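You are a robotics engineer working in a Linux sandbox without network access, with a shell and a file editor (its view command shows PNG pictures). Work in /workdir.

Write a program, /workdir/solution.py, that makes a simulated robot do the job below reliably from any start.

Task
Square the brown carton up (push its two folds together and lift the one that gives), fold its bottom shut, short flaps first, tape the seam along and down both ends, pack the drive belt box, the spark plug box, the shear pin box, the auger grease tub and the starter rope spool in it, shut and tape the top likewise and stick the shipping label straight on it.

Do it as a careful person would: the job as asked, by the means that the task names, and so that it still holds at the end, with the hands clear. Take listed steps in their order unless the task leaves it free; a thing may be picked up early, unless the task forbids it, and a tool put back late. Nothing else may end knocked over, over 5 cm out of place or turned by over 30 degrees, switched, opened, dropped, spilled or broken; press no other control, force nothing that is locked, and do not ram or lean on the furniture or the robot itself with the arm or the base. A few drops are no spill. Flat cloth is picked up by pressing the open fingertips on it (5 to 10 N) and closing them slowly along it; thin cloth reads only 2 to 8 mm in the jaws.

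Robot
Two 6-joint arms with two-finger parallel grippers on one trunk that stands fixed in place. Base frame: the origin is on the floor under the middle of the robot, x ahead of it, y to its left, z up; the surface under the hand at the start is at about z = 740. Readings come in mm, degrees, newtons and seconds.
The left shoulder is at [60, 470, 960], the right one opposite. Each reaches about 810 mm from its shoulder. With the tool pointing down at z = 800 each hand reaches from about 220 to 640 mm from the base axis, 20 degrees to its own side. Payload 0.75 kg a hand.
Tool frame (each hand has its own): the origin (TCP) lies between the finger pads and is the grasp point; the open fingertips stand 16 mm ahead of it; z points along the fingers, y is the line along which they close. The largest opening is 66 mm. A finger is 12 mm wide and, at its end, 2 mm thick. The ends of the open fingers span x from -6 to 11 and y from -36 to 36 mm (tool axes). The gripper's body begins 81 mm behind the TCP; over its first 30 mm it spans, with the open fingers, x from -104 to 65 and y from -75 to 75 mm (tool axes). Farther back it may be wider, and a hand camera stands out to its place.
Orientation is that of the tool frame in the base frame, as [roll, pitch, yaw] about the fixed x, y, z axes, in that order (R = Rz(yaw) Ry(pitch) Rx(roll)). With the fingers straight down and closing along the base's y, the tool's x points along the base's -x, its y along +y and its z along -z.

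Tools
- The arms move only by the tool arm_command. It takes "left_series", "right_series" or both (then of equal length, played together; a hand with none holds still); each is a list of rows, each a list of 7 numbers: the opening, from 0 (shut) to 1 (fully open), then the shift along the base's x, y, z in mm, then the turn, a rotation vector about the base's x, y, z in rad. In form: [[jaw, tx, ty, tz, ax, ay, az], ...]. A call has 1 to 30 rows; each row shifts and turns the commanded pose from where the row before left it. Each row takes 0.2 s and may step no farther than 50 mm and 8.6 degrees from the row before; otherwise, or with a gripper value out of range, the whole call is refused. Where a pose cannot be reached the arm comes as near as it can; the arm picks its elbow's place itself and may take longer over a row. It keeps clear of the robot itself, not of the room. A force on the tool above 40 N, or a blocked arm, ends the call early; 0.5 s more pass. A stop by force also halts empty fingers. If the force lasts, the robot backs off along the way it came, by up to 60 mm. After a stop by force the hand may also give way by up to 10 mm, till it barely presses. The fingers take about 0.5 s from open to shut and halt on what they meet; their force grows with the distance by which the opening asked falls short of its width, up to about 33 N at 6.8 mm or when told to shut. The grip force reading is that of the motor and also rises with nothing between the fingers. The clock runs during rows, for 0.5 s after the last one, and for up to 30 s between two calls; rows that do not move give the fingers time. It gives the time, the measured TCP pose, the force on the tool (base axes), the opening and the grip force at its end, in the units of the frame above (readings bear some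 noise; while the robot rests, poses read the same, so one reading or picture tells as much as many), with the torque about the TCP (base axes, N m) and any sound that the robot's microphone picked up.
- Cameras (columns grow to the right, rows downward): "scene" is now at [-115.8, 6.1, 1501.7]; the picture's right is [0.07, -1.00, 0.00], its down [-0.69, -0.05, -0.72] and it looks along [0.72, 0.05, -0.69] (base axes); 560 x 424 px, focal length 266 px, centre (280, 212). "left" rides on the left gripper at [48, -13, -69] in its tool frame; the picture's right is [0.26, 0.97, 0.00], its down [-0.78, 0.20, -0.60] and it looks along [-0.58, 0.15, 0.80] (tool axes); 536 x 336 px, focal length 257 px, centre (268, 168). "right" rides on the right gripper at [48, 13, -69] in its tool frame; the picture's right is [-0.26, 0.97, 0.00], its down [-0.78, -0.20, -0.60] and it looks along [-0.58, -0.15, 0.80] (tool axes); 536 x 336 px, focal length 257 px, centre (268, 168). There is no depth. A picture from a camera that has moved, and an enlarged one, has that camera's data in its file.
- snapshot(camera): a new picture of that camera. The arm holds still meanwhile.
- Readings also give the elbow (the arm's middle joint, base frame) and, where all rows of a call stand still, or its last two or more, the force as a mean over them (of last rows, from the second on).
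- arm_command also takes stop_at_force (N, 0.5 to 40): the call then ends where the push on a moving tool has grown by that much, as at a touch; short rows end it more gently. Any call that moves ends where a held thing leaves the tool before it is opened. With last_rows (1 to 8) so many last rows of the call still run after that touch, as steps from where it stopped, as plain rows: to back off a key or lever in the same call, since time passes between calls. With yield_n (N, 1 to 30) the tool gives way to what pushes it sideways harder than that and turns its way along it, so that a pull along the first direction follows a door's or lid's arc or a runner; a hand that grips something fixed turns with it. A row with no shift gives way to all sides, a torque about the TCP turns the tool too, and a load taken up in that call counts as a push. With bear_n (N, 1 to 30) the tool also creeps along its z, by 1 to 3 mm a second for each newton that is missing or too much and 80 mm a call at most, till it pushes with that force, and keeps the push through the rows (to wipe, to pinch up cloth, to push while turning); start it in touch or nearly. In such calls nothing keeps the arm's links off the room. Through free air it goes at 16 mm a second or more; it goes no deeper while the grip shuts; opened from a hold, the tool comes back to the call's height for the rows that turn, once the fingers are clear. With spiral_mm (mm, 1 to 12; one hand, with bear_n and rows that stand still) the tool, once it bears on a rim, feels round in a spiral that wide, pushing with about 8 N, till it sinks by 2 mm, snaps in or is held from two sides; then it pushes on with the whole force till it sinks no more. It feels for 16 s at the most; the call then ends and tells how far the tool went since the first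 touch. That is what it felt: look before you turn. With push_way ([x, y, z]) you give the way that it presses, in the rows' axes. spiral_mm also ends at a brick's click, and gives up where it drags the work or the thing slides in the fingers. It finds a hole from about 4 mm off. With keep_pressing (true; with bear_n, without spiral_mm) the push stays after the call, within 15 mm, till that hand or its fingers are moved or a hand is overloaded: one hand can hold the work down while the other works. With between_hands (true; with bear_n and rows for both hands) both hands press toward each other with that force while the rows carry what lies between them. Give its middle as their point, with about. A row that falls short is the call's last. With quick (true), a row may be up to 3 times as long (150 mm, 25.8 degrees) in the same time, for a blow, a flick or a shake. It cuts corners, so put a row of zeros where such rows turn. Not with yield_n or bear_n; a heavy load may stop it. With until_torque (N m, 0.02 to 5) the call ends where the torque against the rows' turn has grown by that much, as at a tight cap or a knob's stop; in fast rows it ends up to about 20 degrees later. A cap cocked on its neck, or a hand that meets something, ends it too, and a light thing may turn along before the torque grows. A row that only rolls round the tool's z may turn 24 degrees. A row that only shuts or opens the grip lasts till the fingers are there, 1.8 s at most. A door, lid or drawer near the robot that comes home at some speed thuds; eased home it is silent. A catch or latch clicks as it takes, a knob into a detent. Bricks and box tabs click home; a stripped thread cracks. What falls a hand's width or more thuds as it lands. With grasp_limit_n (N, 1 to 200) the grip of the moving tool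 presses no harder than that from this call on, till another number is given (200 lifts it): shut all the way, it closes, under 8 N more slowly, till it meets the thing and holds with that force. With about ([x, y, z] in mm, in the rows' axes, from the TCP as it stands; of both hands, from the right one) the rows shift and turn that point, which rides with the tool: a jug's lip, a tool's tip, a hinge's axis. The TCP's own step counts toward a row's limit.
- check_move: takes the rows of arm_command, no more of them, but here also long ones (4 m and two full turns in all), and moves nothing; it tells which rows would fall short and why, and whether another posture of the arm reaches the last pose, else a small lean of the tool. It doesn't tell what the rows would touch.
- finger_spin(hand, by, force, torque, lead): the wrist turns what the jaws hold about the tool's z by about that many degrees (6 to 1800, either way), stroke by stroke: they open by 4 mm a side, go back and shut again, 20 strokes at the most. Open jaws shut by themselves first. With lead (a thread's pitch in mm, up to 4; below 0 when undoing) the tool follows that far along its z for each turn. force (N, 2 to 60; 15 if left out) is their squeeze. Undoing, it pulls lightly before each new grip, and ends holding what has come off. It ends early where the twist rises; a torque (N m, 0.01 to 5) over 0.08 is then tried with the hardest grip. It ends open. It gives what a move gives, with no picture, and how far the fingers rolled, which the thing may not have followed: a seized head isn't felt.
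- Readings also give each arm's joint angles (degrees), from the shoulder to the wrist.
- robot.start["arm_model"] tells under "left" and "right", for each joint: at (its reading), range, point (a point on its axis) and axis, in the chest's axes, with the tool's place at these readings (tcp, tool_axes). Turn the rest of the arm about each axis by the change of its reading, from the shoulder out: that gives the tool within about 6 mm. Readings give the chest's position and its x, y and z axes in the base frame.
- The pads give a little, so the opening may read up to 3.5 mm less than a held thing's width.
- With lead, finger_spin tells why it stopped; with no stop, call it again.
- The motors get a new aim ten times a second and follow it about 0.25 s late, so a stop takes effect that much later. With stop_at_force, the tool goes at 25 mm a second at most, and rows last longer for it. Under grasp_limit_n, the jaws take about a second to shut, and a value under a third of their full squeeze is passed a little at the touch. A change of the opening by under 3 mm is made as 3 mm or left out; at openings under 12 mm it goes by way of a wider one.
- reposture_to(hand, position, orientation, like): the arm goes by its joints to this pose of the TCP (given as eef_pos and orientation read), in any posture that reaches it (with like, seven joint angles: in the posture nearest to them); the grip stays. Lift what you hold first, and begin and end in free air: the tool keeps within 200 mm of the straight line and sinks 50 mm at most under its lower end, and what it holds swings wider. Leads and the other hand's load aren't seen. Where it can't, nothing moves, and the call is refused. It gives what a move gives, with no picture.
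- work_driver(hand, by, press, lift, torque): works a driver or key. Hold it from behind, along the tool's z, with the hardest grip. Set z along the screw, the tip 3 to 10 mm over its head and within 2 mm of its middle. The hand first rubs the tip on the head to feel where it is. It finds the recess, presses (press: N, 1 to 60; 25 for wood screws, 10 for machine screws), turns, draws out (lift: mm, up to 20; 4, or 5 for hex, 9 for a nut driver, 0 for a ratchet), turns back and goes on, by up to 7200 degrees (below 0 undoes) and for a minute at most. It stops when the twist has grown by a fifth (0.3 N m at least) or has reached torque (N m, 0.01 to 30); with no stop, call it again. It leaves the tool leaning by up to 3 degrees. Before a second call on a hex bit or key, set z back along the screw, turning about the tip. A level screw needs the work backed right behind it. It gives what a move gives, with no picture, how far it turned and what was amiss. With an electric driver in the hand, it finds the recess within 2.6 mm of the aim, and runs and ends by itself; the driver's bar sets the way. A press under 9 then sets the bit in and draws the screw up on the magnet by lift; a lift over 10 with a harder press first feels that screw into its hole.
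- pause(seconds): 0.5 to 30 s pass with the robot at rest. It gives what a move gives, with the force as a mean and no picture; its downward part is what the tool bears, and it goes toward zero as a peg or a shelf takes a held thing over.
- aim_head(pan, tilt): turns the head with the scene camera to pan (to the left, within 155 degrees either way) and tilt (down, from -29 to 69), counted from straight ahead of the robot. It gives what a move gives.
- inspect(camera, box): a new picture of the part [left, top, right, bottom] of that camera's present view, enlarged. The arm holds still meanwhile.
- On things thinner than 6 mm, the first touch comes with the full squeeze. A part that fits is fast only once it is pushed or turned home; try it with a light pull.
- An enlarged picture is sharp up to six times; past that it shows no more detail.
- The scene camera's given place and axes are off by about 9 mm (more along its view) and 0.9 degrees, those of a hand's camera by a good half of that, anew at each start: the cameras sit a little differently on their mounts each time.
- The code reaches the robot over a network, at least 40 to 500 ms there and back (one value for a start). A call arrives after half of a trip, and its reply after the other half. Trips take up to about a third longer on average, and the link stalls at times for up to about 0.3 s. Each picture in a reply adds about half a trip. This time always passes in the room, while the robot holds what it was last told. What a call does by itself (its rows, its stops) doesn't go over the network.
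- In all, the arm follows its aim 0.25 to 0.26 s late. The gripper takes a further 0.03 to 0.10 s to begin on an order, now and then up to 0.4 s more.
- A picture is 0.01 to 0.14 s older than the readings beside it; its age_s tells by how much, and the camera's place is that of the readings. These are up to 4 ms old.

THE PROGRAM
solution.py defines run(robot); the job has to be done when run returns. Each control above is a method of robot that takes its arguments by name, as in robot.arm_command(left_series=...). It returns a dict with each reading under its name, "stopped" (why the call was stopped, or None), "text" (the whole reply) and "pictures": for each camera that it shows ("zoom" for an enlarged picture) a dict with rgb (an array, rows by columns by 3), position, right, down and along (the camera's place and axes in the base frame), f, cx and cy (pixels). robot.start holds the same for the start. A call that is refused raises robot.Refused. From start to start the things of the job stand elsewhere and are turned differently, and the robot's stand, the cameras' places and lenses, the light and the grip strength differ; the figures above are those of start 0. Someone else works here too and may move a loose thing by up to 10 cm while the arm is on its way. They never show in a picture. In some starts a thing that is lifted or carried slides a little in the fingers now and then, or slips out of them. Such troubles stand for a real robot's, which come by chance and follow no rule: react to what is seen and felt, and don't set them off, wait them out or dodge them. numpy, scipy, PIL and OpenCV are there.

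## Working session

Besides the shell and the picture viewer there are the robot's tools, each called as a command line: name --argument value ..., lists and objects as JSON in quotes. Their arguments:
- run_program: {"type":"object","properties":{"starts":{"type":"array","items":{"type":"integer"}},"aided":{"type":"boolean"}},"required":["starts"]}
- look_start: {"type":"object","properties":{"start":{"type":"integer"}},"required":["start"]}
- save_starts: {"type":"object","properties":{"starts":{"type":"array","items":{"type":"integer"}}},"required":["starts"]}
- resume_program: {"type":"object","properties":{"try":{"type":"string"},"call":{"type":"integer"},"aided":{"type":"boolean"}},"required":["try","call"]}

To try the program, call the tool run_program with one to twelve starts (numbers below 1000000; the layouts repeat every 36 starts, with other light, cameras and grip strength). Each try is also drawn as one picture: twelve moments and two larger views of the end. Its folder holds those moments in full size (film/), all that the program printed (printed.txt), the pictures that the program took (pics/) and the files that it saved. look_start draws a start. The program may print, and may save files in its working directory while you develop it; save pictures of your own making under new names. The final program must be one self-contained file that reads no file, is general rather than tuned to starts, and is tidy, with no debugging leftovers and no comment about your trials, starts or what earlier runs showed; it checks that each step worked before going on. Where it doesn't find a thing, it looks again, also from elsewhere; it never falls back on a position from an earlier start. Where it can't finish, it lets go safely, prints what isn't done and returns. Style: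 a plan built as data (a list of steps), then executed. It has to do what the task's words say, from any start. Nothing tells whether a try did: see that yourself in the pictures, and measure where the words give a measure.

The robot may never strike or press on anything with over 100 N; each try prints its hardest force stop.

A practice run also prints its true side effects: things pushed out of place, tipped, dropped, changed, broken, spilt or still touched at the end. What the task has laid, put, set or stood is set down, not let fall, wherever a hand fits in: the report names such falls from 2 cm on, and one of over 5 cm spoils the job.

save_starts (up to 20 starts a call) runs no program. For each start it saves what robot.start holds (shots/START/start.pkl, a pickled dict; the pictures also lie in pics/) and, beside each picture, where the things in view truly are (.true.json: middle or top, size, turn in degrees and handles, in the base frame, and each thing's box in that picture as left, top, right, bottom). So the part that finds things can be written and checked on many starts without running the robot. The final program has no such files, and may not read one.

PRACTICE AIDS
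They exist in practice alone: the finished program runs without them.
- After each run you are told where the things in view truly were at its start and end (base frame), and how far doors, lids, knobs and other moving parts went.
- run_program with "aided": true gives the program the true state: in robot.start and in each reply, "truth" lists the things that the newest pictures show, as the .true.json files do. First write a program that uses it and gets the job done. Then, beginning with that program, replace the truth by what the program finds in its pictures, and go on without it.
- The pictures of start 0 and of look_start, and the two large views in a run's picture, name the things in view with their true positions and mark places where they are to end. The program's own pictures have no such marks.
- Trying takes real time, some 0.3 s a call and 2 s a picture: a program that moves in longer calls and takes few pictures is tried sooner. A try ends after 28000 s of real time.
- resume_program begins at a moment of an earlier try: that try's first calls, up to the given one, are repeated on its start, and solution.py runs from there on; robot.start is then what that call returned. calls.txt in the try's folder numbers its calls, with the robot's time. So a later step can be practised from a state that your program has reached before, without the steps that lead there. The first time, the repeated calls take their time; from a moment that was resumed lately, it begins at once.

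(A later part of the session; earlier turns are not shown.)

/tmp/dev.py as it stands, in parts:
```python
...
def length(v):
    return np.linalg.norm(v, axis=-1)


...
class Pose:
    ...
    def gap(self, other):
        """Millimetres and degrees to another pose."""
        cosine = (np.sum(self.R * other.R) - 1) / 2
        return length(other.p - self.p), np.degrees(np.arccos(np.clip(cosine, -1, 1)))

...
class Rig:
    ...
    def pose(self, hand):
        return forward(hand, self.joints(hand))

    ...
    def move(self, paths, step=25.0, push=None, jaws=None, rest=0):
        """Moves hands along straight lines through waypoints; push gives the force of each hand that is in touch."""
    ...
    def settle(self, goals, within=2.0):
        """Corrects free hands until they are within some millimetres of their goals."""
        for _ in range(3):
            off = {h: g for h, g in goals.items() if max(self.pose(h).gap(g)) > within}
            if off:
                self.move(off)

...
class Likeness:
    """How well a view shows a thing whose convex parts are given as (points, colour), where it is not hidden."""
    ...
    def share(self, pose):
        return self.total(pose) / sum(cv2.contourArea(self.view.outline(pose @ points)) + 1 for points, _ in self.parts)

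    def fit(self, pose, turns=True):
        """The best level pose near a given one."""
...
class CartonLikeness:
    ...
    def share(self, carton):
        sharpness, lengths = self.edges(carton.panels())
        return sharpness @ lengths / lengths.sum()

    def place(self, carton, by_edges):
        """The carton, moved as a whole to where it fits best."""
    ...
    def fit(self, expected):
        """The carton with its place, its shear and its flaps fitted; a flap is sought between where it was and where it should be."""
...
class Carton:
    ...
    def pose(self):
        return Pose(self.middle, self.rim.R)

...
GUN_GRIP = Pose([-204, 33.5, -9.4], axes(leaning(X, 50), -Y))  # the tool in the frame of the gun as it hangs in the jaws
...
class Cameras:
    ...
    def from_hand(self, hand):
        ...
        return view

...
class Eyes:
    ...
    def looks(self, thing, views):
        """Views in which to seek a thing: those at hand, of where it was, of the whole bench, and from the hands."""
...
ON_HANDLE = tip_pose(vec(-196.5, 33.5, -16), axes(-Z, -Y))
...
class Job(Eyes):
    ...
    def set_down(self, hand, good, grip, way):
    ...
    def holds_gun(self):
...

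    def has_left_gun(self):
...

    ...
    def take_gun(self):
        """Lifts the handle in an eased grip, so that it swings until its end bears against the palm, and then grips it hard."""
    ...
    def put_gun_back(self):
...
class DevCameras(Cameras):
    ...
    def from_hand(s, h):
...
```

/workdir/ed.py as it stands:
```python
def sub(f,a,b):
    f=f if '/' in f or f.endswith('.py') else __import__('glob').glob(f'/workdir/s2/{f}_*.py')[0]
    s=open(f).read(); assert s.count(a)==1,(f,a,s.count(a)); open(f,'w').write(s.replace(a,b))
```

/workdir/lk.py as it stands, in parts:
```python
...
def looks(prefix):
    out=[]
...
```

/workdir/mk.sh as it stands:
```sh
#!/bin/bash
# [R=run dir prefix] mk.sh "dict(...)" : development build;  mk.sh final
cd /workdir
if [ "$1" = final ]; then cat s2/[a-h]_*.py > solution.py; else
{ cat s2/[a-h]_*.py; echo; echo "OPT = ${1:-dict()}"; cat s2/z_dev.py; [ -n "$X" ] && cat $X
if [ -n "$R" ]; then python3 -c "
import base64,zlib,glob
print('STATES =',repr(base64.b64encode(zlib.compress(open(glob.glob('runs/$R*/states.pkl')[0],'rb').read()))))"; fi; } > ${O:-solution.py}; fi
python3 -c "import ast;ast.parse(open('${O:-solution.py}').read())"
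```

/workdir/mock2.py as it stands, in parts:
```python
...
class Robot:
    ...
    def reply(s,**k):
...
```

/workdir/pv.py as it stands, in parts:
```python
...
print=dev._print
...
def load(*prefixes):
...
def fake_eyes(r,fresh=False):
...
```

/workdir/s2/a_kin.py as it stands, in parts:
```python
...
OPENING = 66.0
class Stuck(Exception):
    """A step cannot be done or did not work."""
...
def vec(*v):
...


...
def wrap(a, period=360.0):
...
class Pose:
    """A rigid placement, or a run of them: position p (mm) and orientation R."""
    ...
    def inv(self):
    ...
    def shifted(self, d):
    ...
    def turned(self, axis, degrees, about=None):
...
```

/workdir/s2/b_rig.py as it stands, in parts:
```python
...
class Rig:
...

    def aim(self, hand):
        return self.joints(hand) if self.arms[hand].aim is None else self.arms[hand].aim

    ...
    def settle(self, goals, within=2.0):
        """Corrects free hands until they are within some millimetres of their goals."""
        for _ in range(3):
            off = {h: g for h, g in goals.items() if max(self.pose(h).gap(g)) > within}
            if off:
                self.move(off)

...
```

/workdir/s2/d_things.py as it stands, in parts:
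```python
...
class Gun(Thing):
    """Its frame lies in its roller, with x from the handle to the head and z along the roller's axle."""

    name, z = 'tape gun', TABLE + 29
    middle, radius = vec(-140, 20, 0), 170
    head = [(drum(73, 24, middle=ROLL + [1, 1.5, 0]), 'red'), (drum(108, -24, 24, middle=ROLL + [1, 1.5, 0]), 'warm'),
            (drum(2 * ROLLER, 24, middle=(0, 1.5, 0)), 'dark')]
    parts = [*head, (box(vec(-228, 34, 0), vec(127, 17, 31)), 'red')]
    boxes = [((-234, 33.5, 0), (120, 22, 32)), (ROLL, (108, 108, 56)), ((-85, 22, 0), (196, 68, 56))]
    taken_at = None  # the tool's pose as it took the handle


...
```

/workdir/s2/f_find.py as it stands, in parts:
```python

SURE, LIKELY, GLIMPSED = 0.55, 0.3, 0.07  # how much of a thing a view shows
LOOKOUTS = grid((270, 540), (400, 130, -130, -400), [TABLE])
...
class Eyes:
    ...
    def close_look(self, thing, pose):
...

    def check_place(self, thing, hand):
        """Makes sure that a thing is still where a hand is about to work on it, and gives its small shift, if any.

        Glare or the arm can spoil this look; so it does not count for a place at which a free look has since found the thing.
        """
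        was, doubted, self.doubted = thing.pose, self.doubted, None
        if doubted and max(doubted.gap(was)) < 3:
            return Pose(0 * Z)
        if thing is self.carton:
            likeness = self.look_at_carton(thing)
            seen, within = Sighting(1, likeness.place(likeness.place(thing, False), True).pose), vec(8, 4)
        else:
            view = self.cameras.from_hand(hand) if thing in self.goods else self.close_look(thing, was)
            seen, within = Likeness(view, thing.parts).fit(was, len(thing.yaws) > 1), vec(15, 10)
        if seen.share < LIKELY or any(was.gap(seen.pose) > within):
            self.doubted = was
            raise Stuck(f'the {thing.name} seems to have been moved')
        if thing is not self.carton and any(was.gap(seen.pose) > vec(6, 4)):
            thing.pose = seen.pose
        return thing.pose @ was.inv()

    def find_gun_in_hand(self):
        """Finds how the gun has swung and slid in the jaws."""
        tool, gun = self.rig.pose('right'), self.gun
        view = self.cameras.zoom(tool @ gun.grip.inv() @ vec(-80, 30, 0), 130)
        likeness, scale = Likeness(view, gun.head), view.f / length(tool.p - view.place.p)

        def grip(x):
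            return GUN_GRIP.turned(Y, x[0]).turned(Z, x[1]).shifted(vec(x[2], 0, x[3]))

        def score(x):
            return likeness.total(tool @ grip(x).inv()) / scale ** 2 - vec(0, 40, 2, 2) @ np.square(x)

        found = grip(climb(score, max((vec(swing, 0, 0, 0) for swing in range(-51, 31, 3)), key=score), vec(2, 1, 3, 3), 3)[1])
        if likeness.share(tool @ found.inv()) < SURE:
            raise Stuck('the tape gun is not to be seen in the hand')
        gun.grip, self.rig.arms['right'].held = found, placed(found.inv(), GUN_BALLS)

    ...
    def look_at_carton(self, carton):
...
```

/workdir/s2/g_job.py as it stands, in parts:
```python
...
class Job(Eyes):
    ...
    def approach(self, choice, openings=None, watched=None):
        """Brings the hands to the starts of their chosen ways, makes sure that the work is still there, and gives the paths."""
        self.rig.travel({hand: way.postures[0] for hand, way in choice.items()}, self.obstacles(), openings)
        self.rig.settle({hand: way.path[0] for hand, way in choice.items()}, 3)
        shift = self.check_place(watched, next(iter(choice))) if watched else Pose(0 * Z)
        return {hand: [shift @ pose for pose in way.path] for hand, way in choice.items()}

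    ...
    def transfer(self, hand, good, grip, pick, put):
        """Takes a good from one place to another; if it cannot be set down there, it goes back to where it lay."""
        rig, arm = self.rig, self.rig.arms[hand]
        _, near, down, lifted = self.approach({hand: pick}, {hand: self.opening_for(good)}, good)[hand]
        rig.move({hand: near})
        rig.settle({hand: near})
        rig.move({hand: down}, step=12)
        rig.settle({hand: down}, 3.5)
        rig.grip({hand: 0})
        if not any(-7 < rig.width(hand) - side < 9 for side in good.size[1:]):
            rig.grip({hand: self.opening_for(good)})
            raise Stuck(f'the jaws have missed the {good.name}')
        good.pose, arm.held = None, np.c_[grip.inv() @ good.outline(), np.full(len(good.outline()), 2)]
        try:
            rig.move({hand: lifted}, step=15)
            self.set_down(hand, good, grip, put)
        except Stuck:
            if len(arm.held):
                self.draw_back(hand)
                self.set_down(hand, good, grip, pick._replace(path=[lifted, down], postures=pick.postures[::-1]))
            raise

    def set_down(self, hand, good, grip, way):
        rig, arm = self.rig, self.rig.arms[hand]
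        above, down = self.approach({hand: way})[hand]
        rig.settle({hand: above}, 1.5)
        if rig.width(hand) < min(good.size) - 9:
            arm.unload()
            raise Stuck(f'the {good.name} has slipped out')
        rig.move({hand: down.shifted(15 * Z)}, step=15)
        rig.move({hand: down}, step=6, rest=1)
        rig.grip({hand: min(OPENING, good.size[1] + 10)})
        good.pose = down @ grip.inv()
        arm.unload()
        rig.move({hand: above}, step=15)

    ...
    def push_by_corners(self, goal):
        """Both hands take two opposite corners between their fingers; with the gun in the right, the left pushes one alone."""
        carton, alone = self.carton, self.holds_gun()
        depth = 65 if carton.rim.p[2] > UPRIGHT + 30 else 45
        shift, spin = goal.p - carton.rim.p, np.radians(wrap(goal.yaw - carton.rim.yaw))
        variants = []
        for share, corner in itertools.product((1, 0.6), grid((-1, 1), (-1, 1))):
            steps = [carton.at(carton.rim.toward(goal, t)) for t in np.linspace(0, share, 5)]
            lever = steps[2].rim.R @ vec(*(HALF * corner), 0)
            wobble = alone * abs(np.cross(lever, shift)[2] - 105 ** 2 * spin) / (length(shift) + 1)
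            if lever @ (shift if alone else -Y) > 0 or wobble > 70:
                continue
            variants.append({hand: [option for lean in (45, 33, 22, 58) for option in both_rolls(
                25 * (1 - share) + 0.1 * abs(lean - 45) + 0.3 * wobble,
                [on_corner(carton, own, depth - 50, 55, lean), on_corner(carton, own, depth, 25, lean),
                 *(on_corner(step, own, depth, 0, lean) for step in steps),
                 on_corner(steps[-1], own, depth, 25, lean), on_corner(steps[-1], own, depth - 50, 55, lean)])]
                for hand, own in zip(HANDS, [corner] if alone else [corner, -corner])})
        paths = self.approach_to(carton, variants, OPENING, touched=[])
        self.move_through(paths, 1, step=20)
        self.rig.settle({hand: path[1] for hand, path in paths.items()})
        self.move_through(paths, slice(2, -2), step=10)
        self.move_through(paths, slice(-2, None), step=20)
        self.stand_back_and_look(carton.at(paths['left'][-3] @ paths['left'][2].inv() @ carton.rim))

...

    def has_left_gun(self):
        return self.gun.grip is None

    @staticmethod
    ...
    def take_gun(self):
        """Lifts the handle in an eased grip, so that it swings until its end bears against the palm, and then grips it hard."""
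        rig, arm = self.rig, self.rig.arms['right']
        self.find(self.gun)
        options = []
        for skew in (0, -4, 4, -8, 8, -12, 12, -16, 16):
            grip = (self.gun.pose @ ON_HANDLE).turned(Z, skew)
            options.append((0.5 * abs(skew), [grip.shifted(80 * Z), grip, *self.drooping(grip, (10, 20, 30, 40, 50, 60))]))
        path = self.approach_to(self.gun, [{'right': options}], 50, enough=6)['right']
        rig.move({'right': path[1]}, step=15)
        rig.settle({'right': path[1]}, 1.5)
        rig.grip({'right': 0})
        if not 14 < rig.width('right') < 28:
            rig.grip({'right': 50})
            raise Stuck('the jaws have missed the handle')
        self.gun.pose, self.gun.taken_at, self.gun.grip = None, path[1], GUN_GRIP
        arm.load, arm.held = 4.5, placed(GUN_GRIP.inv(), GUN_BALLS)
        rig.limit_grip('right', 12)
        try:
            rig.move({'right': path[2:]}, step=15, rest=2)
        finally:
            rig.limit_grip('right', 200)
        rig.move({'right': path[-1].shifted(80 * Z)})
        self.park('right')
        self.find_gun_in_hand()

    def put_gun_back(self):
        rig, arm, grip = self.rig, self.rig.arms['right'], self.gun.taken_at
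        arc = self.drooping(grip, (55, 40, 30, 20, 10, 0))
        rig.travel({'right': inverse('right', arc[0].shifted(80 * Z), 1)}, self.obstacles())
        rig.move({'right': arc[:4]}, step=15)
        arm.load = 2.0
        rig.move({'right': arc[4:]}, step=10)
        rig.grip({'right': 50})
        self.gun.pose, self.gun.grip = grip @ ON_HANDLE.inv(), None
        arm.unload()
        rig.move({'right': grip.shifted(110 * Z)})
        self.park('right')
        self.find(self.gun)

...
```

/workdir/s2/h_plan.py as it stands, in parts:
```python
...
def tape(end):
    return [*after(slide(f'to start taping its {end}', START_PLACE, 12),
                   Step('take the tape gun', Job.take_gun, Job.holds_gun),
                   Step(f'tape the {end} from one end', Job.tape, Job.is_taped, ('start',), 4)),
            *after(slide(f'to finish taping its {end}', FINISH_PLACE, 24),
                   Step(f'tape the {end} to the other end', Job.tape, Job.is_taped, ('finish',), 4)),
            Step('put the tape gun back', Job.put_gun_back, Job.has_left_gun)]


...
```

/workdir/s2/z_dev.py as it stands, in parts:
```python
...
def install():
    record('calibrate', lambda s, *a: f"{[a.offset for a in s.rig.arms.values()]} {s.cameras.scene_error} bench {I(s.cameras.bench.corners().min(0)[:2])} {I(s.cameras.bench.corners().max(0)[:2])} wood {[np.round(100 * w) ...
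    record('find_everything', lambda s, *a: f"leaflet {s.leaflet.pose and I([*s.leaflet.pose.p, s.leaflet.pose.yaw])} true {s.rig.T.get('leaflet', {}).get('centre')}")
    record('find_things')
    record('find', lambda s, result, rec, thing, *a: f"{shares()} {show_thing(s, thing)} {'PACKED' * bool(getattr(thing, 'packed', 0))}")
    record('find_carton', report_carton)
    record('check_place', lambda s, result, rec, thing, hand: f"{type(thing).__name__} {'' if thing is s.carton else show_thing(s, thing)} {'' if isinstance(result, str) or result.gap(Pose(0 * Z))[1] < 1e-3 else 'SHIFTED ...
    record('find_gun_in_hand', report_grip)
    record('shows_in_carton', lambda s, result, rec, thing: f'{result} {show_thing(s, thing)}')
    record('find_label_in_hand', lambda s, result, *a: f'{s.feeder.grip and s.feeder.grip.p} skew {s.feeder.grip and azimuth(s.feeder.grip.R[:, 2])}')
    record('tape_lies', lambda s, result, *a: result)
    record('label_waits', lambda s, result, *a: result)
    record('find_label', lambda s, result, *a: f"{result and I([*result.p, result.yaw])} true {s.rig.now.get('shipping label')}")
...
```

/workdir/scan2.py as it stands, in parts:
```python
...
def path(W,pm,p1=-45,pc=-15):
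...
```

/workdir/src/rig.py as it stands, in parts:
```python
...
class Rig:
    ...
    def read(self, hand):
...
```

View /tmp/a.png

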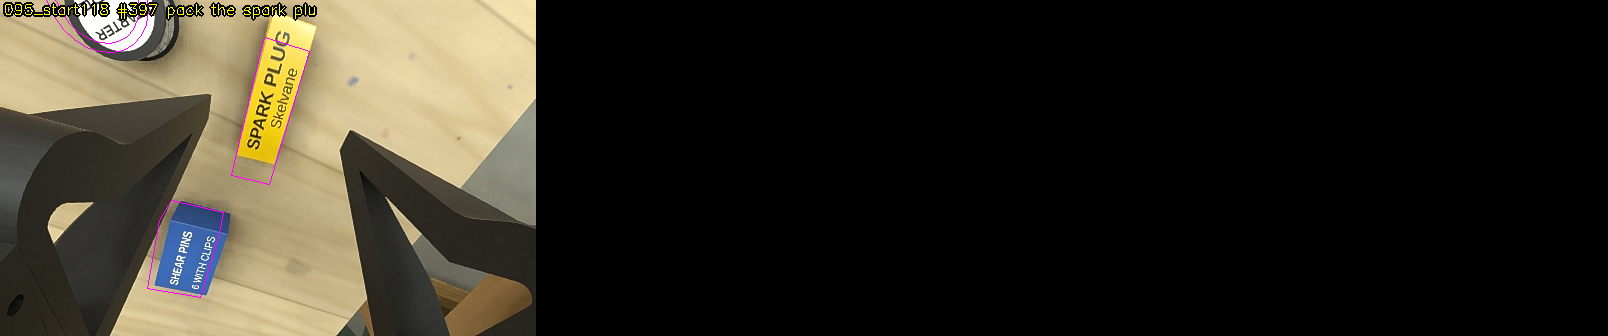

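```bash
cd /workdir; cat pv.py
```

```text
# helpers to replay recorded looks
import sys,subprocess,os
os.environ['OMP_NUM_THREADS']='1'
subprocess.run('O=/tmp/dev.py ./mk.sh "dict()"',shell=True,cwd='/workdir')
sys.path.insert(0,'/tmp')
import dev
from dev import *
from lk import *
print=dev._print
def view(v):
    w=object.__new__(View); w.rgb=img(v); w.f=v['f']; w.middle=v['middle']; w.place=Pose(*v['place']); w.given=Pose(*v['given']); return w
def draw(im,w,pts,col=(255,0,0),closed=True):
    cv2.polylines(im,[np.round(w.pixels(pts)*8).astype(np.int32)],closed,col,1,cv2.LINE_AA,3)
def dots(im,px,col):
    for p in px: cv2.circle(im,tuple(np.round(p*8).astype(int)),8,col,-1,cv2.LINE_AA,3)
def _wood(w):
    px=w.pixels(CHART[::8,::8][MID_BENCH[::8,::8]]); px=px[w.holds(px)]
    if len(px)<100: return None
    c=sample(w.rgb,px[None])[0]; t=tones(c)
    ok=(c.max(-1)<252)&(t[:,2]>0.12)&(t[:,2]<0.5)&(t[:,1]<0.3)&(t[:,1]>-0.05)
    if ok.sum()<100: return None
    ok&=t[:,0]>np.percentile(t[ok,0],85)-0.2
    return np.median(t[ok],0)
_view=view
def load(*prefixes):
    L=[r for p in prefixes for r in looks(p)]
    try: W=pickle.load(open('/tmp/woods.pkl','rb'))
    except OSError: W={}
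    D={}
    for r in L:
        for v in r['views']:
            k=v['key']=(r['run'].split('_')[1],v['cam'].replace('whole','scene'))
            if k not in W and (k[1]!='scene' or r['kind']=='find_everything'):
                x=_wood(_view(v))
                if x is not None: D.setdefault(k,[]).append(x)
    W.update({k:np.median(v,0) for k,v in D.items()}); pickle.dump(W,open('/tmp/woods.pkl','wb'))
    for a,r in zip(L,L[1:]):
        if a['run']==r['run'] and 'turn' not in r['tag'] and a['after']['carton']: r['former']=a['after']['carton']['flaps'].copy()
    for r in L:
        for v in r['views']: v.setdefault('wood',W.get(v['key'],vec(5.15,0.1,0.23)))
    return L
def view(v):
    w=_view(v); w.wood=np.float32(v["wood"]); w.known={}; return w
def mosaic(views,whole,point,radius):
    """a zoom made up from recorded views of the scene camera"""
    size=vec(560,424); half=np.clip(whole.f*radius/((point-whole.place.p)@whole.place.R[:,2]),35,200)*size/size[1]
    mid=np.clip(whole.pixels(point),half,size-half); k=280/half[0]
    w=object.__new__(View); w.f=whole.f*k; w.middle=(whole.middle-(mid-half)+.5)*k-.5; w.place=whole.place; w.given=whole.given; w.wood=whole.wood; w.known={}
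    px=np.moveaxis(np.indices((560,424)),0,-1).transpose(1,0,2); pts=w.place@(w.rays(px)*1000)
    w.rgb=sample(whole.rgb,whole.pixels(pts))
    for v in views:
        p=v.pixels(pts); ok=v.holds(p); w.rgb[ok]=sample(blur(v.rgb,0.5*v.f/w.f),p)[ok]
    return w
class FakeRig:
    def __init__(s,r): s.arms=thaw(r['arms']); s.reply=r['reply']
    read_joints=Rig.read_joints; joints=Rig.joints; pose=Rig.pose; width=Rig.width
    def travel(s,*a): raise Stuck('fake')
def fake_eyes(r,fresh=False):
    e=object.__new__(Job); V=[view(v) for v in r['views']]; e.V=V
    e.rig=FakeRig(r); e.cameras=type('C',(),{})(); e.cameras.bench=Block(Pose([510,0,TABLE]),(560,1320,600)); e.goods=[Good(*g) for g in GOODS]; e.gun,e.feeder,e.leaflet=Gun(),Feeder(),Leaflet(); e.carton=None
    scene=[w for w,v in zip(V,r['views']) if v['cam']=='scene']; whole=[w for w,v in zip(V,r['views']) if v['cam']=='whole']; hand=[w for w,v in zip(V,r['views']) if v['cam'] in HANDS]
    e.cameras.from_hand=lambda h:hand[0]
    if whole:
        e.cameras.whole=lambda:whole[0]; e.cameras.zoom=lambda p,rad:mosaic(scene[:8],whole[0],p,rad); e.cameras.overview=lambda:[e.cameras.zoom(vec(430,y,TABLE),230) for y in (400,0,-400)]
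    else: e.cameras.zoom=lambda p,rad:scene[0]; e.cameras.overview=lambda:scene; e.cameras.whole=lambda:scene[0]
    if not fresh:
        B=thaw(r['before']); e.carton=B['carton']; e.carton.__dict__.setdefault('former',r.get('former',e.carton.flaps.copy()))
        for a,b in zip((*e.goods,e.gun,e.feeder,e.leaflet),(*B['goods'],B['gun'],B['feeder'],B['leaflet'])):
            if b: a.__dict__.update({k:v for k,v in b.__dict__.items() if k in('pose','grip','packed','taken_at')})
    return e
def paint(w,e,carton=True):
    im=w.rgb.copy()
    if e.carton and carton:
        for b in e.carton.panels(): draw(im,w,b.pose@(vec(1,0,1)*b.half*np.array([[1,0,1],[1,0,-1],[-1,0,-1],[-1,0,1]])),(0,255,255))
    for t in (*e.goods,e.gun,e.feeder,e.leaflet):
        if t.pose:
            for pts,_ in t.parts: cv2.polylines(im,[np.int32(w.outline(t.pose@pts))],True,(255,0,255),1)
    return im
```

```bash
cd /workdir; cat > t10.py <<'EOF'
from pv import *
import glob
runs=sorted({p.split('/')[1] for p in glob.glob('runs/08[4-9]_*/looks.pkl')+glob.glob('runs/09*/looks.pkl')})
rows=[]
for run in runs:
  for r in load(run):
    if r['kind']!='check_place' or r['args'][0][0]!='good' or not r['views']: continue
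    e=fake_eyes(r); gd=e.goods[r['args'][0][1]]; w=e.V[0]; was=gd.pose
    lk=Likeness(w,gd.parts); f=lk.fit(was,len(gd.yaws)>1)
    t=r['views'][0]['truth'].get(gd.name)
    te=None if t is None else length((was.p-t['centre'])[:2]); fe=None if t is None else length((f.pose.p-t['centre'])[:2])
    rows.append((run[:12],r['views'][0]['n'],gd.name[:9],round(lk.share(was),2),round(f.share,2),np.round(was.gap(f.pose),1),te and round(te,1),fe and round(fe,1)))
for x in sorted(rows,key=lambda x:x[3]): print(*x)
EOF
python3 t10.py | head -70
```

```text
095_start110 344 drive bel -0.83 0.37 [57.1  1. ] 51.2 6.2
095_start115 446 spark plu 0.02 0.21 [28.  1.] 0.3 28.2
093_start37 50 drive bel 0.09 0.1 [1.1 0.5] 2.1 1.7
093_start37 66 drive bel 0.09 0.1 [1.1 0. ] 1.9 1.1
089_start37 111 drive bel 0.11 0.13 [3.2 1. ] 2.9 3.6
095_start118 45 spark plu 0.11 0.13 [6. 2.] 3.8 3.0
084_start45 367 spark plu 0.15 0.17 [0.7 1. ] 4.0 4.7
095_start110 376 spark plu 0.2 0.39 [21.5  0.5] 3.2 18.4
095_start115 120 drive bel 0.21 0.2 [4. 1.] 4.8 3.4
089_start40 91 drive bel 0.22 0.22 [0.5 0.5] 3.1 3.0
089_start83 349 spark plu 0.27 0.36 [16.  1.] 1.6 15.5
089_start40 360 spark plu 0.28 0.48 [22.  0.] 3.7 18.7
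095_start118 397 spark plu 0.29 0.59 [13.8  0.5] 4.8 14.6
084_start53 363 spark plu 0.33 0.35 [1.6 0.5] 2.9 4.2
087_start37 78 drive bel 0.37 0.38 [0.7 0. ] 1.9 2.5
089_start40 76 spark plu 0.4 0.42 [1.1 2. ] 1.3 1.0
084_start36 63 drive bel 0.5 0.5 [1. 0.] 6.8 6.9
089_start37 84 drive bel 0.61 0.62 [1. 0.] 2.2 2.5
089_start38 45 drive bel 0.67 0.67 [1.6 0.5] 5.4 5.6
095_start118 485 starter r 0.67 0.89 [5.1 0. ] 4.6 7.5
089_start83 61 shear pin 0.68 0.69 [2.5 4.5] 3.1 4.9
095_start118 417 shear pin 0.68 0.9 [5.  2.5] 5.4 10.2
095_start110 45 drive bel 0.7 0.7 [1.1 1. ] 3.9 3.9
084_start53 46 spark plu 0.71 0.84 [2.8 0. ] 3.8 3.6
084_start53 67 auger gre 0.72 0.93 [4.5 0. ] 5.0 1.1
095_start118 90 starter r 0.72 0.89 [4.9 0. ] 5.5 8.3
084_start60 45 drive bel 0.73 0.71 [3. 0.] 2.3 5.1
089_start37 62 spark plu 0.73 0.75 [1.  0.5] 1.5 2.5
095_start115 151 drive bel 0.73 0.74 [1.1 0. ] 3.4 2.3
095_start116 350 drive bel 0.73 0.74 [0.5 0.5] 1.4 0.9
095_start116 362 drive bel 0.73 0.73 [0. 0.] 0.6 0.6
089_start83 333 drive bel 0.74 0.75 [0.7 0. ] 2.0 2.4
095_start110 354 drive bel 0.74 0.78 [1.8 0.5] 5.9 6.4
087_start37 65 spark plu 0.75 0.77 [1.1 0.5] 1.7 2.6
087_start37 95 spark plu 0.75 0.76 [0.5 0. ] 1.9 2.3
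089_start38 62 auger gre 0.75 0.88 [3.9 0. ] 7.7 7.4
087_start42 82 drive bel 0.76 0.75 [0.7 0.5] 0.4 0.3
089_start83 421 starter r 0.76 0.91 [4.1 0. ] 4.0 4.1
095_start115 497 auger gre 0.76 0.84 [2.5 0. ] 3.0 1.1
089_start37 46 starter r 0.77 0.92 [3.6 0. ] 6.6 3.0
089_start83 78 auger gre 0.77 0.89 [2.8 0. ] 2.2 3.9
095_start110 64 auger gre 0.77 0.9 [3.5 0. ] 5.8 6.3
095_start118 380 drive bel 0.78 0.78 [2.1 0. ] 3.0 5.1
084_start45 346 drive bel 0.79 0.79 [0.5 0. ] 4.2 3.7
095_start118 439 auger gre 0.79 0.89 [3. 0.] 3.6 6.0
087_start42 367 drive bel 0.8 0.82 [1.1 0. ] 1.5 2.6
095_start110 405 shear pin 0.8 0.93 [3.2 0.5] 6.7 7.0
095_start110 426 auger gre 0.8 0.89 [2.5 0. ] 5.4 4.5
095_start115 64 starter r 0.8 0.89 [3.4 0. ] 5.6 2.3
095_start115 84 spark plu 0.8 0.91 [2.5 1. ] 1.0 3.1
095_start115 515 starter r 0.8 0.89 [2.9 0. ] 4.2 2.2
084_start36 80 auger gre 0.81 0.94 [3.5 0. ] 3.9 6.2
095_start110 449 starter r 0.81 0.94 [3.5 0. ] 6.0 5.5
084_start53 342 drive bel 0.82 0.82 [1.6 0.5] 2.7 4.1
084_start60 325 drive bel 0.82 0.82 [0.5 0. ] 3.0 3.1
087_start37 46 starter r 0.82 0.92 [2.9 0. ] 5.8 2.9
095_start115 45 auger gre 0.82 0.83 [0.7 0. ] 2.6 2.7
095_start116 45 drive bel 0.82 0.82 [0.5 0. ] 1.5 1.1
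087_start42 446 starter r 0.83 0.92 [2.5 0. ] 0.9 1.6
089_start40 60 starter r 0.83 0.91 [2.8 0. ] 5.3 4.6
087_start42 45 auger gre 0.84 0.89 [2.1 0. ] 2.7 0.9
087_start42 425 auger gre 0.84 0.88 [2.1 0. ] 1.1 1.5
089_start38 105 starter r 0.84 0.95 [3. 0.] 5.3 4.0
095_start110 101 starter r 0.84 0.93 [3. 0.] 3.8 3.6
095_start116 110 starter r 0.84 0.93 [3. 0.] 4.8 1.8
095_start116 406 shear pin 0.84 0.85 [0.7 1. ] 1.6 1.1
084_start45 418 auger gre 0.85 0.91 [1.6 0. ] 6.5 5.4
087_start37 134 auger gre 0.85 0.92 [2.2 0. ] 4.4 2.3
095_start118 71 shear pin 0.85 0.92 [2.1 1.5] 4.4 6.2
084_start45 88 spark plu 0.86 0.86 [1.6 0. ] 3.9 4.3
```

```bash
cd /workdir; cat > _e.py <<'EOF'
from ed import sub
# settling never pushes on
sub('b', '''    def aim(self, hand):''', '''    def is_borne(self, hand, force=20):
        """Whether something under the hand pushes it up with more than so many newtons."""
        return self.reply[hand + '_contact_force'][2] > force

    def aim(self, hand):''')
sub('b', '''            off = {h: g for h, g in goals.items() if max(self.pose(h).gap(g)) > within}''',
 '''            off = {h: g for h, g in goals.items() if max(self.pose(h).gap(g)) > within and not self.is_borne(h)}''')
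# check_place
s=open('s2/f_find.py').read()
a=s.index('    def check_place'); b=s.index('    def find_gun_in_hand')
s=s[:a]+'''    def stays(self, thing, hand):
        """Whether a look from close by shows a thing in its place; glare may hide one end of a good."""
        was = thing.pose
        if thing is self.carton:
            likeness = self.look_at_carton(thing)
            return all(was.gap(likeness.place(likeness.place(thing, False), True).pose) < vec(8, 4))
        is_good = thing in self.goods
        likeness = Likeness(self.cameras.from_hand(hand) if is_good else self.close_look(thing, was), thing.parts)
        seen = likeness.fit(was, len(thing.yaws) > 1)
        return likeness.share(was) > 0 and all(was.gap(seen.pose) < vec(30 if is_good and seen.share < CLEAR else 8, 6))

    def check_place(self, thing, hand):
        """Makes sure that a thing is still where a hand is about to work on it.

        The arm can spoil this look; so it is left out for a doubted place at which a free look has since found the thing.
        """
        doubted, self.doubted = self.doubted, None
        if not (doubted and max(doubted.gap(thing.pose)) < 3 or self.stays(thing, hand)):
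            self.doubted = thing.pose
            raise Stuck(f'the {thing.name} seems to have been moved')

'''+s[b:]
s=s.replace("SURE, LIKELY, GLIMPSED = 0.55, 0.3, 0.07  # how much","CLEAR, SURE, LIKELY, GLIMPSED = 0.65, 0.55, 0.3, 0.07  # how much")
open('s2/f_find.py','w').write(s)
sub('g','''        shift = self.check_place(watched, next(iter(choice))) if watched else Pose(0 * Z)
        return {hand: [shift @ pose for pose in way.path] for hand, way in choice.items()}''','''        if watched:
            self.check_place(watched, next(iter(choice)))
        return {hand: way.path for hand, way in choice.items()}''')
sub('z',''' {'' if isinstance(result, str) or result.gap(Pose(0 * Z))[1] < 1e-3 else 'SHIFTED'}")''','''")''')
# picking and setting down
sub('g','''        rig.settle({hand: down}, 3.5)
        rig.grip({hand: 0})''','''        rig.settle({hand: down}, 3.5)
        if rig.is_borne(hand):
            raise Stuck(f'the fingers have come down on the {good.name}')
        rig.grip({hand: 0})''')
sub('g','''        rig.move({hand: down.shifted(15 * Z)}, step=15)
        rig.move({hand: down}, step=6, rest=1)
        rig.grip({hand: min(OPENING, good.size[1] + 10)})
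        good.pose = down @ grip.inv()''','''        for height, step in ((34, 15), (22, 6), (11, 6), (0, 6)):
            rig.move({hand: down.shifted(height * Z)}, step=step, rest=not height)
            if rig.is_borne(hand, 15):
                break
        rig.grip({hand: min(OPENING, good.size[1] + 10)})
        good.pose = down.shifted(height * Z) @ grip.inv()''')
sub('g','''    def set_down(self, hand, good, grip, way):
''','''    def set_down(self, hand, good, grip, way):
        """Lowers a good until it stands, on another one if that is in its place."""
''')
# one hand pushes
sub('g','''        """Both hands take two opposite corners between their fingers; with the gun in the right, the left pushes one alone."""
        carton, alone = self.carton, self.holds_gun()
''','''        """Both hands take two opposite corners between their fingers.

        With the gun in the right, the left pushes one corner alone, and turns farther, as the carton then lags behind.
        """
        carton, alone = self.carton, self.holds_gun()
        goal = goal.turned(Z, 0.25 * alone * wrap(goal.yaw - carton.rim.yaw))
''')
# the gun's place
sub('g','''    def has_left_gun(self):
        return self.gun.grip is None
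''','''    def gun_is_back(self):
        return self.gun.taken_at is None
''')
sub('h','Job.has_left_gun','Job.gun_is_back')
sub('g','''self.gun.pose, self.gun.taken_at, self.gun.grip = None, path[1], GUN_GRIP''','''self.gun.pose, self.gun.taken_at, self.gun.grip = None, self.gun.taken_at or path[1], GUN_GRIP''')
sub('g','''    def put_gun_back(self):
        rig, arm, grip''','''    def put_gun_back(self):
        if not self.holds_gun():
            self.take_gun()
        rig, arm, grip''')
sub('g','''        self.gun.pose, self.gun.grip = grip @ ON_HANDLE.inv(), None
''','''        self.gun.pose, self.gun.taken_at, self.gun.grip = grip @ ON_HANDLE.inv(), None, None
''')
sub('d',"taken_at = None  # the tool's pose as it took the handle","taken_at = None  # the tool's pose as it took the handle, until the gun is back there")
EOF
python3 _e.py; grep -n "check_place\|shift" mock2.py | head; sed -n 110,140p s2/a_kin.py
```

```text
23:for n,f in dict(find_everything=m_everything,find=m_find,find_things=lambda s:0,check_place=lambda s,*a:Pose(0*Z),find_carton=lambda s:0,find_gun_in_hand=lambda s:0,tape_lies=lambda s,p:True,
        return Pose(about + Q @ (self.p - about), Q @ self.R)

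    def toward(self, other, t):
        t = np.asarray(t, float)[..., None]
        return Pose(self.p + t * (other.p - self.p), from_rotvec(t * rotvec(other.R @ self.R.T)) @ self.R)

    def gap(self, other):
        """Millimetres and degrees to another pose."""
        cosine = (np.sum(self.R * other.R) - 1) / 2
        return length(other.p - self.p), np.degrees(np.arccos(np.clip(cosine, -1, 1)))

    def backed(self, distance):
        return self.shifted(-distance * self.R[:, 2])

    def rolled(self, degrees=180):
        return self.turned(self.R[:, 2], degrees)


def level(x, y, z, yaw):
    return Pose([x, y, z], turn(Z, yaw))


def tip_pose(point, R):
    """Tool pose that puts the middle of the fingertips at a point."""
    return Pose(point, R).backed(TIP)


def subdivide(paths, step, turn_step):
    """Runs of poses, a small step apart, that take the hands through their waypoints together."""
    runs = {h: [p[0].toward(p[0], [0])] for h, p in paths.items()}
    for i in range(1, max(map(len, paths.values()))):
```

```bash
cd /workdir; cat mockall.sh; (python3 mock2.py 13 14 & python3 mock2.py 15 16; wait) 2>&1 | tail -20; ./mk.sh "dict()"
```

```text
#!/bin/bash
cd /workdir; (python3 mock2.py $(seq 0 17) > /tmp/m1.txt 2>&1 &  python3 mock2.py $(seq 18 35) > /tmp/m2.txt 2>&1; wait); cat /tmp/m1.txt /tmp/m2.txt | tr '\n' ' ' | sed 's/-- /\n/g' > /tmp/m.txt
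grep -v "^[0-9]* ALL DONE" /tmp/m.txt | cut -c1-250; echo; echo done: $(grep -c "ALL DONE" /tmp/m.txt) label slides: $(grep -l "reach to label it" /tmp/mock/*/log.txt | xargs -I{} sh -c "grep -A1 'reach to label it' {} | tail -1" | grep -vc '^==')
-- 13
-- 15
ALL DONE
   sim 1116 real 21
-- 14
ALL DONE
   sim 1133 real 22
-- 16
ALL DONE
   sim 1100 real 19
ALL DONE
   sim 1094 real 21
```

run_program --starts '[121,122,123,124]' --aided true

```text
start 121: the program ran to its end; ended at 1600 s after 690 calls; force stops 0; side effects: none; picture: runs/096_start121/film.png
truly, at the start (base frame, mm): brown carton middle [292.0, -109.0, 742.0], turned -85.0 degrees; drive belt box middle [504.0, 67.0, 753.0], turned -2.0 degrees; brown carton inside top [247.0, -113.0, 818.0], turned -85.0 degrees; spark plug box middle [280.0, 248.0, 752.0], turned 13.0 degrees; shear pin box middle [343.0, 109.0, 754.0], turned 177.0 degrees; auger grease tub middle [509.0, -67.0, 758.0], turned 106.0 degrees; starter rope spool middle [474.0, 193.0, 755.0], turned -142.0 degrees; shipping label middle [618.0, -436.0, 815.0], turned -71.0 degrees; brown carton back top flap middle [393.0, -251.0, 751.0], turned to 0.0 degrees (shut 90.0, open 0.0); brown carton back wall middle [304.0, -258.0, 751.0], turned to 178.0 degrees (shut 90.0, open 0.0); brown carton front top flap middle [380.0, -102.0, 742.0], turned to 0.0 degrees (shut 90.0, open 0.0); brown carton left top flap middle [373.0, -67.0, 748.0], turned to 0.0 degrees (shut 90.0, open 0.0); brown carton left wall middle [289.0, -74.0, 748.0], turned to 2.0 degrees (shut 90.0, open 0.0); brown carton back bottom flap middle [216.0, -266.0, 751.0], turned to 0.0 degrees (shut 90.0, open 0.0); brown carton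 left bottom flap middle [204.0, -81.0, 748.0], turned to 0.0 degrees (shut 90.0, open 0.0); leaflet middle [732.0, -78.0, 873.0], turned -83.0 degrees
truly, at the end (base frame, mm): brown carton middle [360.0, -137.0, 792.0], turned 156.0 degrees; starter rope spool middle [308.0, -64.0, 762.0], turned -58.0 degrees; shipping label middle [375.0, -93.0, 845.0], turned 66.0 degrees; red tape gun middle [388.0, -594.0, 769.0], turned 16.0 degrees; label feeder middle [643.0, -427.0, 777.0], turned -71.0 degrees; brown carton front top flap middle [375.0, -102.0, 843.0], turned to 90.1 degrees (shut 90.0, open 0.0); brown carton left top flap middle [455.0, -97.0, 839.0], turned to 89.9 degrees (shut 90.0, open 0.0); brown carton left wall middle [490.0, -111.0, 792.0], turned to 87.4 degrees (shut 90.0, open 0.0)
truly, parts that move: brown carton back top flap turns from 90 (shut) to 0 (open) degrees: 0 at the start, -38.8 to 90.3 on the way, 90.2 at the end; brown carton back wall turns from 90 (shut) to 0 (open) degrees: 178 at the start, 45 to 178 on the way, 92.6 at the end; brown carton front top flap turns from 90 (shut) to 0 (open) degrees: 0 at the start, -37.1 to 90.3 on the way, 90.1 at the end; brown carton left top flap turns from 90 (shut) to 0 (open) degrees: 0 at the start, 0 to 142.4 on the way, 89.9 at the end; brown carton left wall turns from 90 (shut) to 0 (open) degrees: 2 at the start, 2 to 135 on the way, 87.4 at the end; brown carton back bottom flap turns from 90 (shut) to 0 (open) degrees: 0 at the start, -37.6 to 90.3 on the way, 90 at the end; brown carton left bottom flap turns from 90 (shut) to 0 (open) degrees: 0 at the start, 0 to 144.1 on the way, 89.7 at the end; brown carton front bottom flap turns from 90 (shut) to 0 (open) degrees: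 0 at the start, -41.8 to 90.3 on the way, 90 at the end
Trouble as I pack the drive belt box: the jaws have missed the drive belt box.
Trouble as I tape the top to the other end: the tape has not taken all along.
ALL DONE

start 122: the program ran to its end; ended at 1199 s after 657 calls; force stops 0; side effects: none; picture: runs/096_start122/film.png
truly, at the start (base frame, mm): brown carton middle [420.0, 20.0, 742.0], turned -90.0 degrees; drive belt box middle [533.0, 337.0, 753.0], turned -123.0 degrees; brown carton inside top [375.0, 20.0, 818.0], turned -90.0 degrees; spark plug box middle [312.0, 309.0, 752.0], turned -84.0 degrees; shear pin box middle [604.0, 69.0, 754.0], turned 104.0 degrees; auger grease tub middle [260.0, 204.0, 758.0], turned 137.0 degrees; starter rope spool middle [579.0, 180.0, 755.0], turned -38.0 degrees; shipping label middle [565.0, -325.0, 815.0], turned -90.0 degrees; brown carton back bottom flap middle [331.0, -130.0, 751.0], turned to 0.0 degrees (shut 90.0, open 0.0); brown carton back wall middle [420.0, -130.0, 751.0], turned to 178.0 degrees (shut 90.0, open 0.0); brown carton front bottom flap middle [331.0, 20.0, 742.0], turned to 0.0 degrees (shut 90.0, open 0.0); brown carton left bottom flap middle [335.0, 55.0, 748.0], turned to 0.0 degrees (shut 90.0, open 0.0); brown carton back top flap middle [509.0, -130.0, 751.0], turned to 0.0 degrees (shut 90.0, open 0.0); brown carton left wall middle [420.0, 55.0, 748.0], turned to 2.0 degrees (shut 90.0, open 0.0); brown carton front top flap middle [509.0, 20.0, 742.0], turned to 0.0 degrees (shut 90.0, open 0.0); brown carton left top flap middle [505.0, 55.0, 748.0], turned to 0.0 degrees (shut 90.0, open 0.0)
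truly, at the end (base frame, mm): brown carton middle [346.0, -144.0, 792.0], turned 156.0 degrees; starter rope spool middle [299.0, -77.0, 762.0], turned -169.0 degrees; shipping label middle [384.0, -46.0, 845.0], turned -115.0 degrees; red tape gun middle [438.0, -470.0, 769.0], turned 11.0 degrees; label feeder middle [591.0, -325.0, 777.0], turned -90.0 degrees; brown carton front top flap middle [361.0, -109.0, 843.0], turned to 90.2 degrees (shut 90.0, open 0.0); brown carton left top flap middle [443.0, -103.0, 839.0], turned to 90.0 degrees (shut 90.0, open 0.0); brown carton left wall middle [479.0, -118.0, 792.0], turned to 89.4 degrees (shut 90.0, open 0.0)
truly, parts that move: brown carton back bottom flap turns from 90 (shut) to 0 (open) degrees: 0 at the start, -38.5 to 90.3 on the way, 90 at the end; brown carton back wall turns from 90 (shut) to 0 (open) degrees: 178 at the start, 45 to 178 on the way, 90.6 at the end; brown carton front bottom flap turns from 90 (shut) to 0 (open) degrees: 0 at the start, -43.1 to 90.4 on the way, 90 at the end; brown carton left bottom flap turns from 90 (shut) to 0 (open) degrees: 0 at the start, 0 to 143.3 on the way, 89.7 at the end; brown carton back top flap turns from 90 (shut) to 0 (open) degrees: 0 at the start, -40.5 to 90.3 on the way, 90.3 at the end; brown carton left wall turns from 90 (shut) to 0 (open) degrees: 2 at the start, 2 to 135 on the way, 89.4 at the end; brown carton front top flap turns from 90 (shut) to 0 (open) degrees: 0 at the start, -38.2 to 90.3 on the way, 90.2 at the end; brown carton left top flap turns from 90 (shut) to 0 (open) degrees: 0 at the start, 0 to 139.1 on the way, 90 at the end
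ALL DONE

start 123: the program ran to its end; ended at 1420 s after 719 calls; force stops 1, the hardest at 40 N; side effects: none; picture: runs/096_start123/film.png
truly, at the start (base frame, mm): drive belt box middle [580.0, -104.0, 753.0], turned 99.0 degrees; brown carton inside top [337.0, -69.0, 818.0], turned -105.0 degrees; spark plug box middle [290.0, 197.0, 752.0], turned -141.0 degrees; shear pin box middle [264.0, 106.0, 754.0], turned -53.0 degrees; auger grease tub middle [417.0, 126.0, 758.0], turned 57.0 degrees; starter rope spool middle [516.0, 88.0, 755.0], turned 66.0 degrees; shipping label middle [587.0, -446.0, 815.0], turned -110.0 degrees; brown carton back wall middle [341.0, -225.0, 751.0], turned to 178.0 degrees (shut 90.0, open 0.0); brown carton back top flap middle [427.0, -248.0, 751.0], turned to 0.0 degrees (shut 90.0, open 0.0); brown carton back bottom flap middle [256.0, -203.0, 751.0], turned to 0.0 degrees (shut 90.0, open 0.0); red tape gun middle [365.0, -426.0, 769.0], turned 9.0 degrees; brown carton front top flap middle [466.0, -103.0, 742.0], turned to 0.0 degrees (shut 90.0, open 0.0); brown carton left bottom flap middle [307.0, -25.0, 748.0], turned to 0.0 degrees (shut 90.0, open 0.0); brown carton left wall middle [389.0, -47.0, 748.0], turned to 2.0 degrees (shut 90.0, open 0.0); brown carton front bottom flap middle [294.0, -58.0, 742.0], turned to 0.0 degrees (shut 90.0, open 0.0); brown carton left top flap middle [471.0, -68.0, 748.0], turned to 0.0 degrees (shut 90.0, open 0.0)
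truly, at the end (base frame, mm): brown carton middle [359.0, -138.0, 792.0], turned 155.0 degrees; starter rope spool middle [310.0, -71.0, 762.0], turned 144.0 degrees; shipping label middle [400.0, -41.0, 845.0], turned -114.0 degrees; red tape gun middle [366.0, -421.0, 769.0], turned 18.0 degrees; label feeder middle [611.0, -455.0, 777.0], turned -110.0 degrees; brown carton front top flap middle [375.0, -103.0, 843.0], turned to 90.1 degrees (shut 90.0, open 0.0); brown carton left top flap middle [456.0, -99.0, 839.0], turned to 90.0 degrees (shut 90.0, open 0.0); brown carton left wall middle [491.0, -114.0, 792.0], turned to 88.5 degrees (shut 90.0, open 0.0)
truly, parts that move: brown carton back wall turns from 90 (shut) to 0 (open) degrees: 178 at the start, 45 to 178 on the way, 91.5 at the end; brown carton back top flap turns from 90 (shut) to 0 (open) degrees: 0 at the start, -37.2 to 90.3 on the way, 90.3 at the end; brown carton back bottom flap turns from 90 (shut) to 0 (open) degrees: 0 at the start, -38.2 to 90.3 on the way, 90 at the end; brown carton front top flap turns from 90 (shut) to 0 (open) degrees: 0 at the start, -39 to 90.3 on the way, 90.1 at the end; brown carton left bottom flap turns from 90 (shut) to 0 (open) degrees: 0 at the start, 0 to 140.9 on the way, 89.7 at the end; brown carton left wall turns from 90 (shut) to 0 (open) degrees: 2 at the start, 2 to 135 on the way, 88.5 at the end; brown carton front bottom flap turns from 90 (shut) to 0 (open) degrees: 0 at the start, -40.8 to 90.3 on the way, 90 at the end; brown carton left top flap turns from 90 (shut) to 0 (open) degrees: 0 at the start, 0 to 142.1 on the way, 90 at the end
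Trouble as I make room for the carton: the jaws have missed the starter rope spool.
Trouble as I tape the bottom from one end: a move ended early: stopped in row 4 (left hand): the force on the tool passed its limit at 40 N (the readings are from after the stop); the commanded pose is now the measured one.
ALL DONE

start 124: the program ran to its end; ended at 1145 s after 604 calls; force stops 0; side effects: none; picture: runs/096_start124/film.png
truly, at the start (base frame, mm): brown carton middle [353.0, -120.0, 742.0], turned -105.0 degrees; drive belt box middle [493.0, 115.0, 753.0], turned -90.0 degrees; brown carton inside top [310.0, -109.0, 818.0], turned -105.0 degrees; spark plug box middle [348.0, 73.0, 752.0], turned 31.0 degrees; shear pin box middle [376.0, 188.0, 754.0], turned 113.0 degrees; auger grease tub middle [594.0, 245.0, 758.0], turned 10.0 degrees; starter rope spool middle [279.0, 186.0, 755.0], turned 127.0 degrees; shipping label middle [580.0, -445.0, 815.0], turned -74.0 degrees; brown carton back wall middle [314.0, -265.0, 751.0], turned to 178.0 degrees (shut 90.0, open 0.0); brown carton front top flap middle [439.0, -144.0, 742.0], turned to 0.0 degrees (shut 90.0, open 0.0); brown carton left wall middle [363.0, -87.0, 748.0], turned to 2.0 degrees (shut 90.0, open 0.0); brown carton back top flap middle [399.0, -289.0, 751.0], turned to 0.0 degrees (shut 90.0, open 0.0); brown carton left top flap middle [444.0, -109.0, 748.0], turned to 0.0 degrees (shut 90.0, open 0.0); brown carton front bottom flap middle [268.0, -97.0, 742.0], turned to 0.0 degrees (shut 90.0, open 0.0); brown carton left bottom flap middle [281.0, -64.0, 748.0], turned to 0.0 degrees (shut 90.0, open 0.0); brown carton back bottom flap middle [228.0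, -242.0, 751.0], turned to 0.0 degrees (shut 90.0, open 0.0)
truly, at the end (base frame, mm): brown carton middle [350.0, -143.0, 792.0], turned 156.0 degrees; starter rope spool middle [300.0, -74.0, 762.0], turned 158.0 degrees; shipping label middle [392.0, -41.0, 845.0], turned -115.0 degrees; red tape gun middle [374.0, -593.0, 769.0], turned 15.0 degrees; label feeder middle [605.0, -437.0, 777.0], turned -74.0 degrees; brown carton front top flap middle [366.0, -108.0, 843.0], turned to 90.1 degrees (shut 90.0, open 0.0); brown carton left top flap middle [447.0, -103.0, 839.0], turned to 90.0 degrees (shut 90.0, open 0.0); brown carton left wall middle [483.0, -118.0, 792.0], turned to 88.9 degrees (shut 90.0, open 0.0)
truly, parts that move: brown carton back wall turns from 90 (shut) to 0 (open) degrees: 178 at the start, 45 to 178 on the way, 91.1 at the end; brown carton front top flap turns from 90 (shut) to 0 (open) degrees: 0 at the start, -37.5 to 90.3 on the way, 90.1 at the end; brown carton left wall turns from 90 (shut) to 0 (open) degrees: 2 at the start, 2 to 135 on the way, 88.9 at the end; brown carton back top flap turns from 90 (shut) to 0 (open) degrees: 0 at the start, -37.3 to 90.3 on the way, 90.3 at the end; brown carton left top flap turns from 90 (shut) to 0 (open) degrees: 0 at the start, -0.6 to 141 on the way, 90 at the end; brown carton front bottom flap turns from 90 (shut) to 0 (open) degrees: 0 at the start, -41.3 to 90.3 on the way, 90 at the end; brown carton left bottom flap turns from 90 (shut) to 0 (open) degrees: 0 at the start, 0 to 143.4 on the way, 89.7 at the end; brown carton back bottom flap turns from 90 (shut) to 0 (open) degrees: 0 at the start, -37 to 90.3 on the way, 90 at the end
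ALL DONE
```

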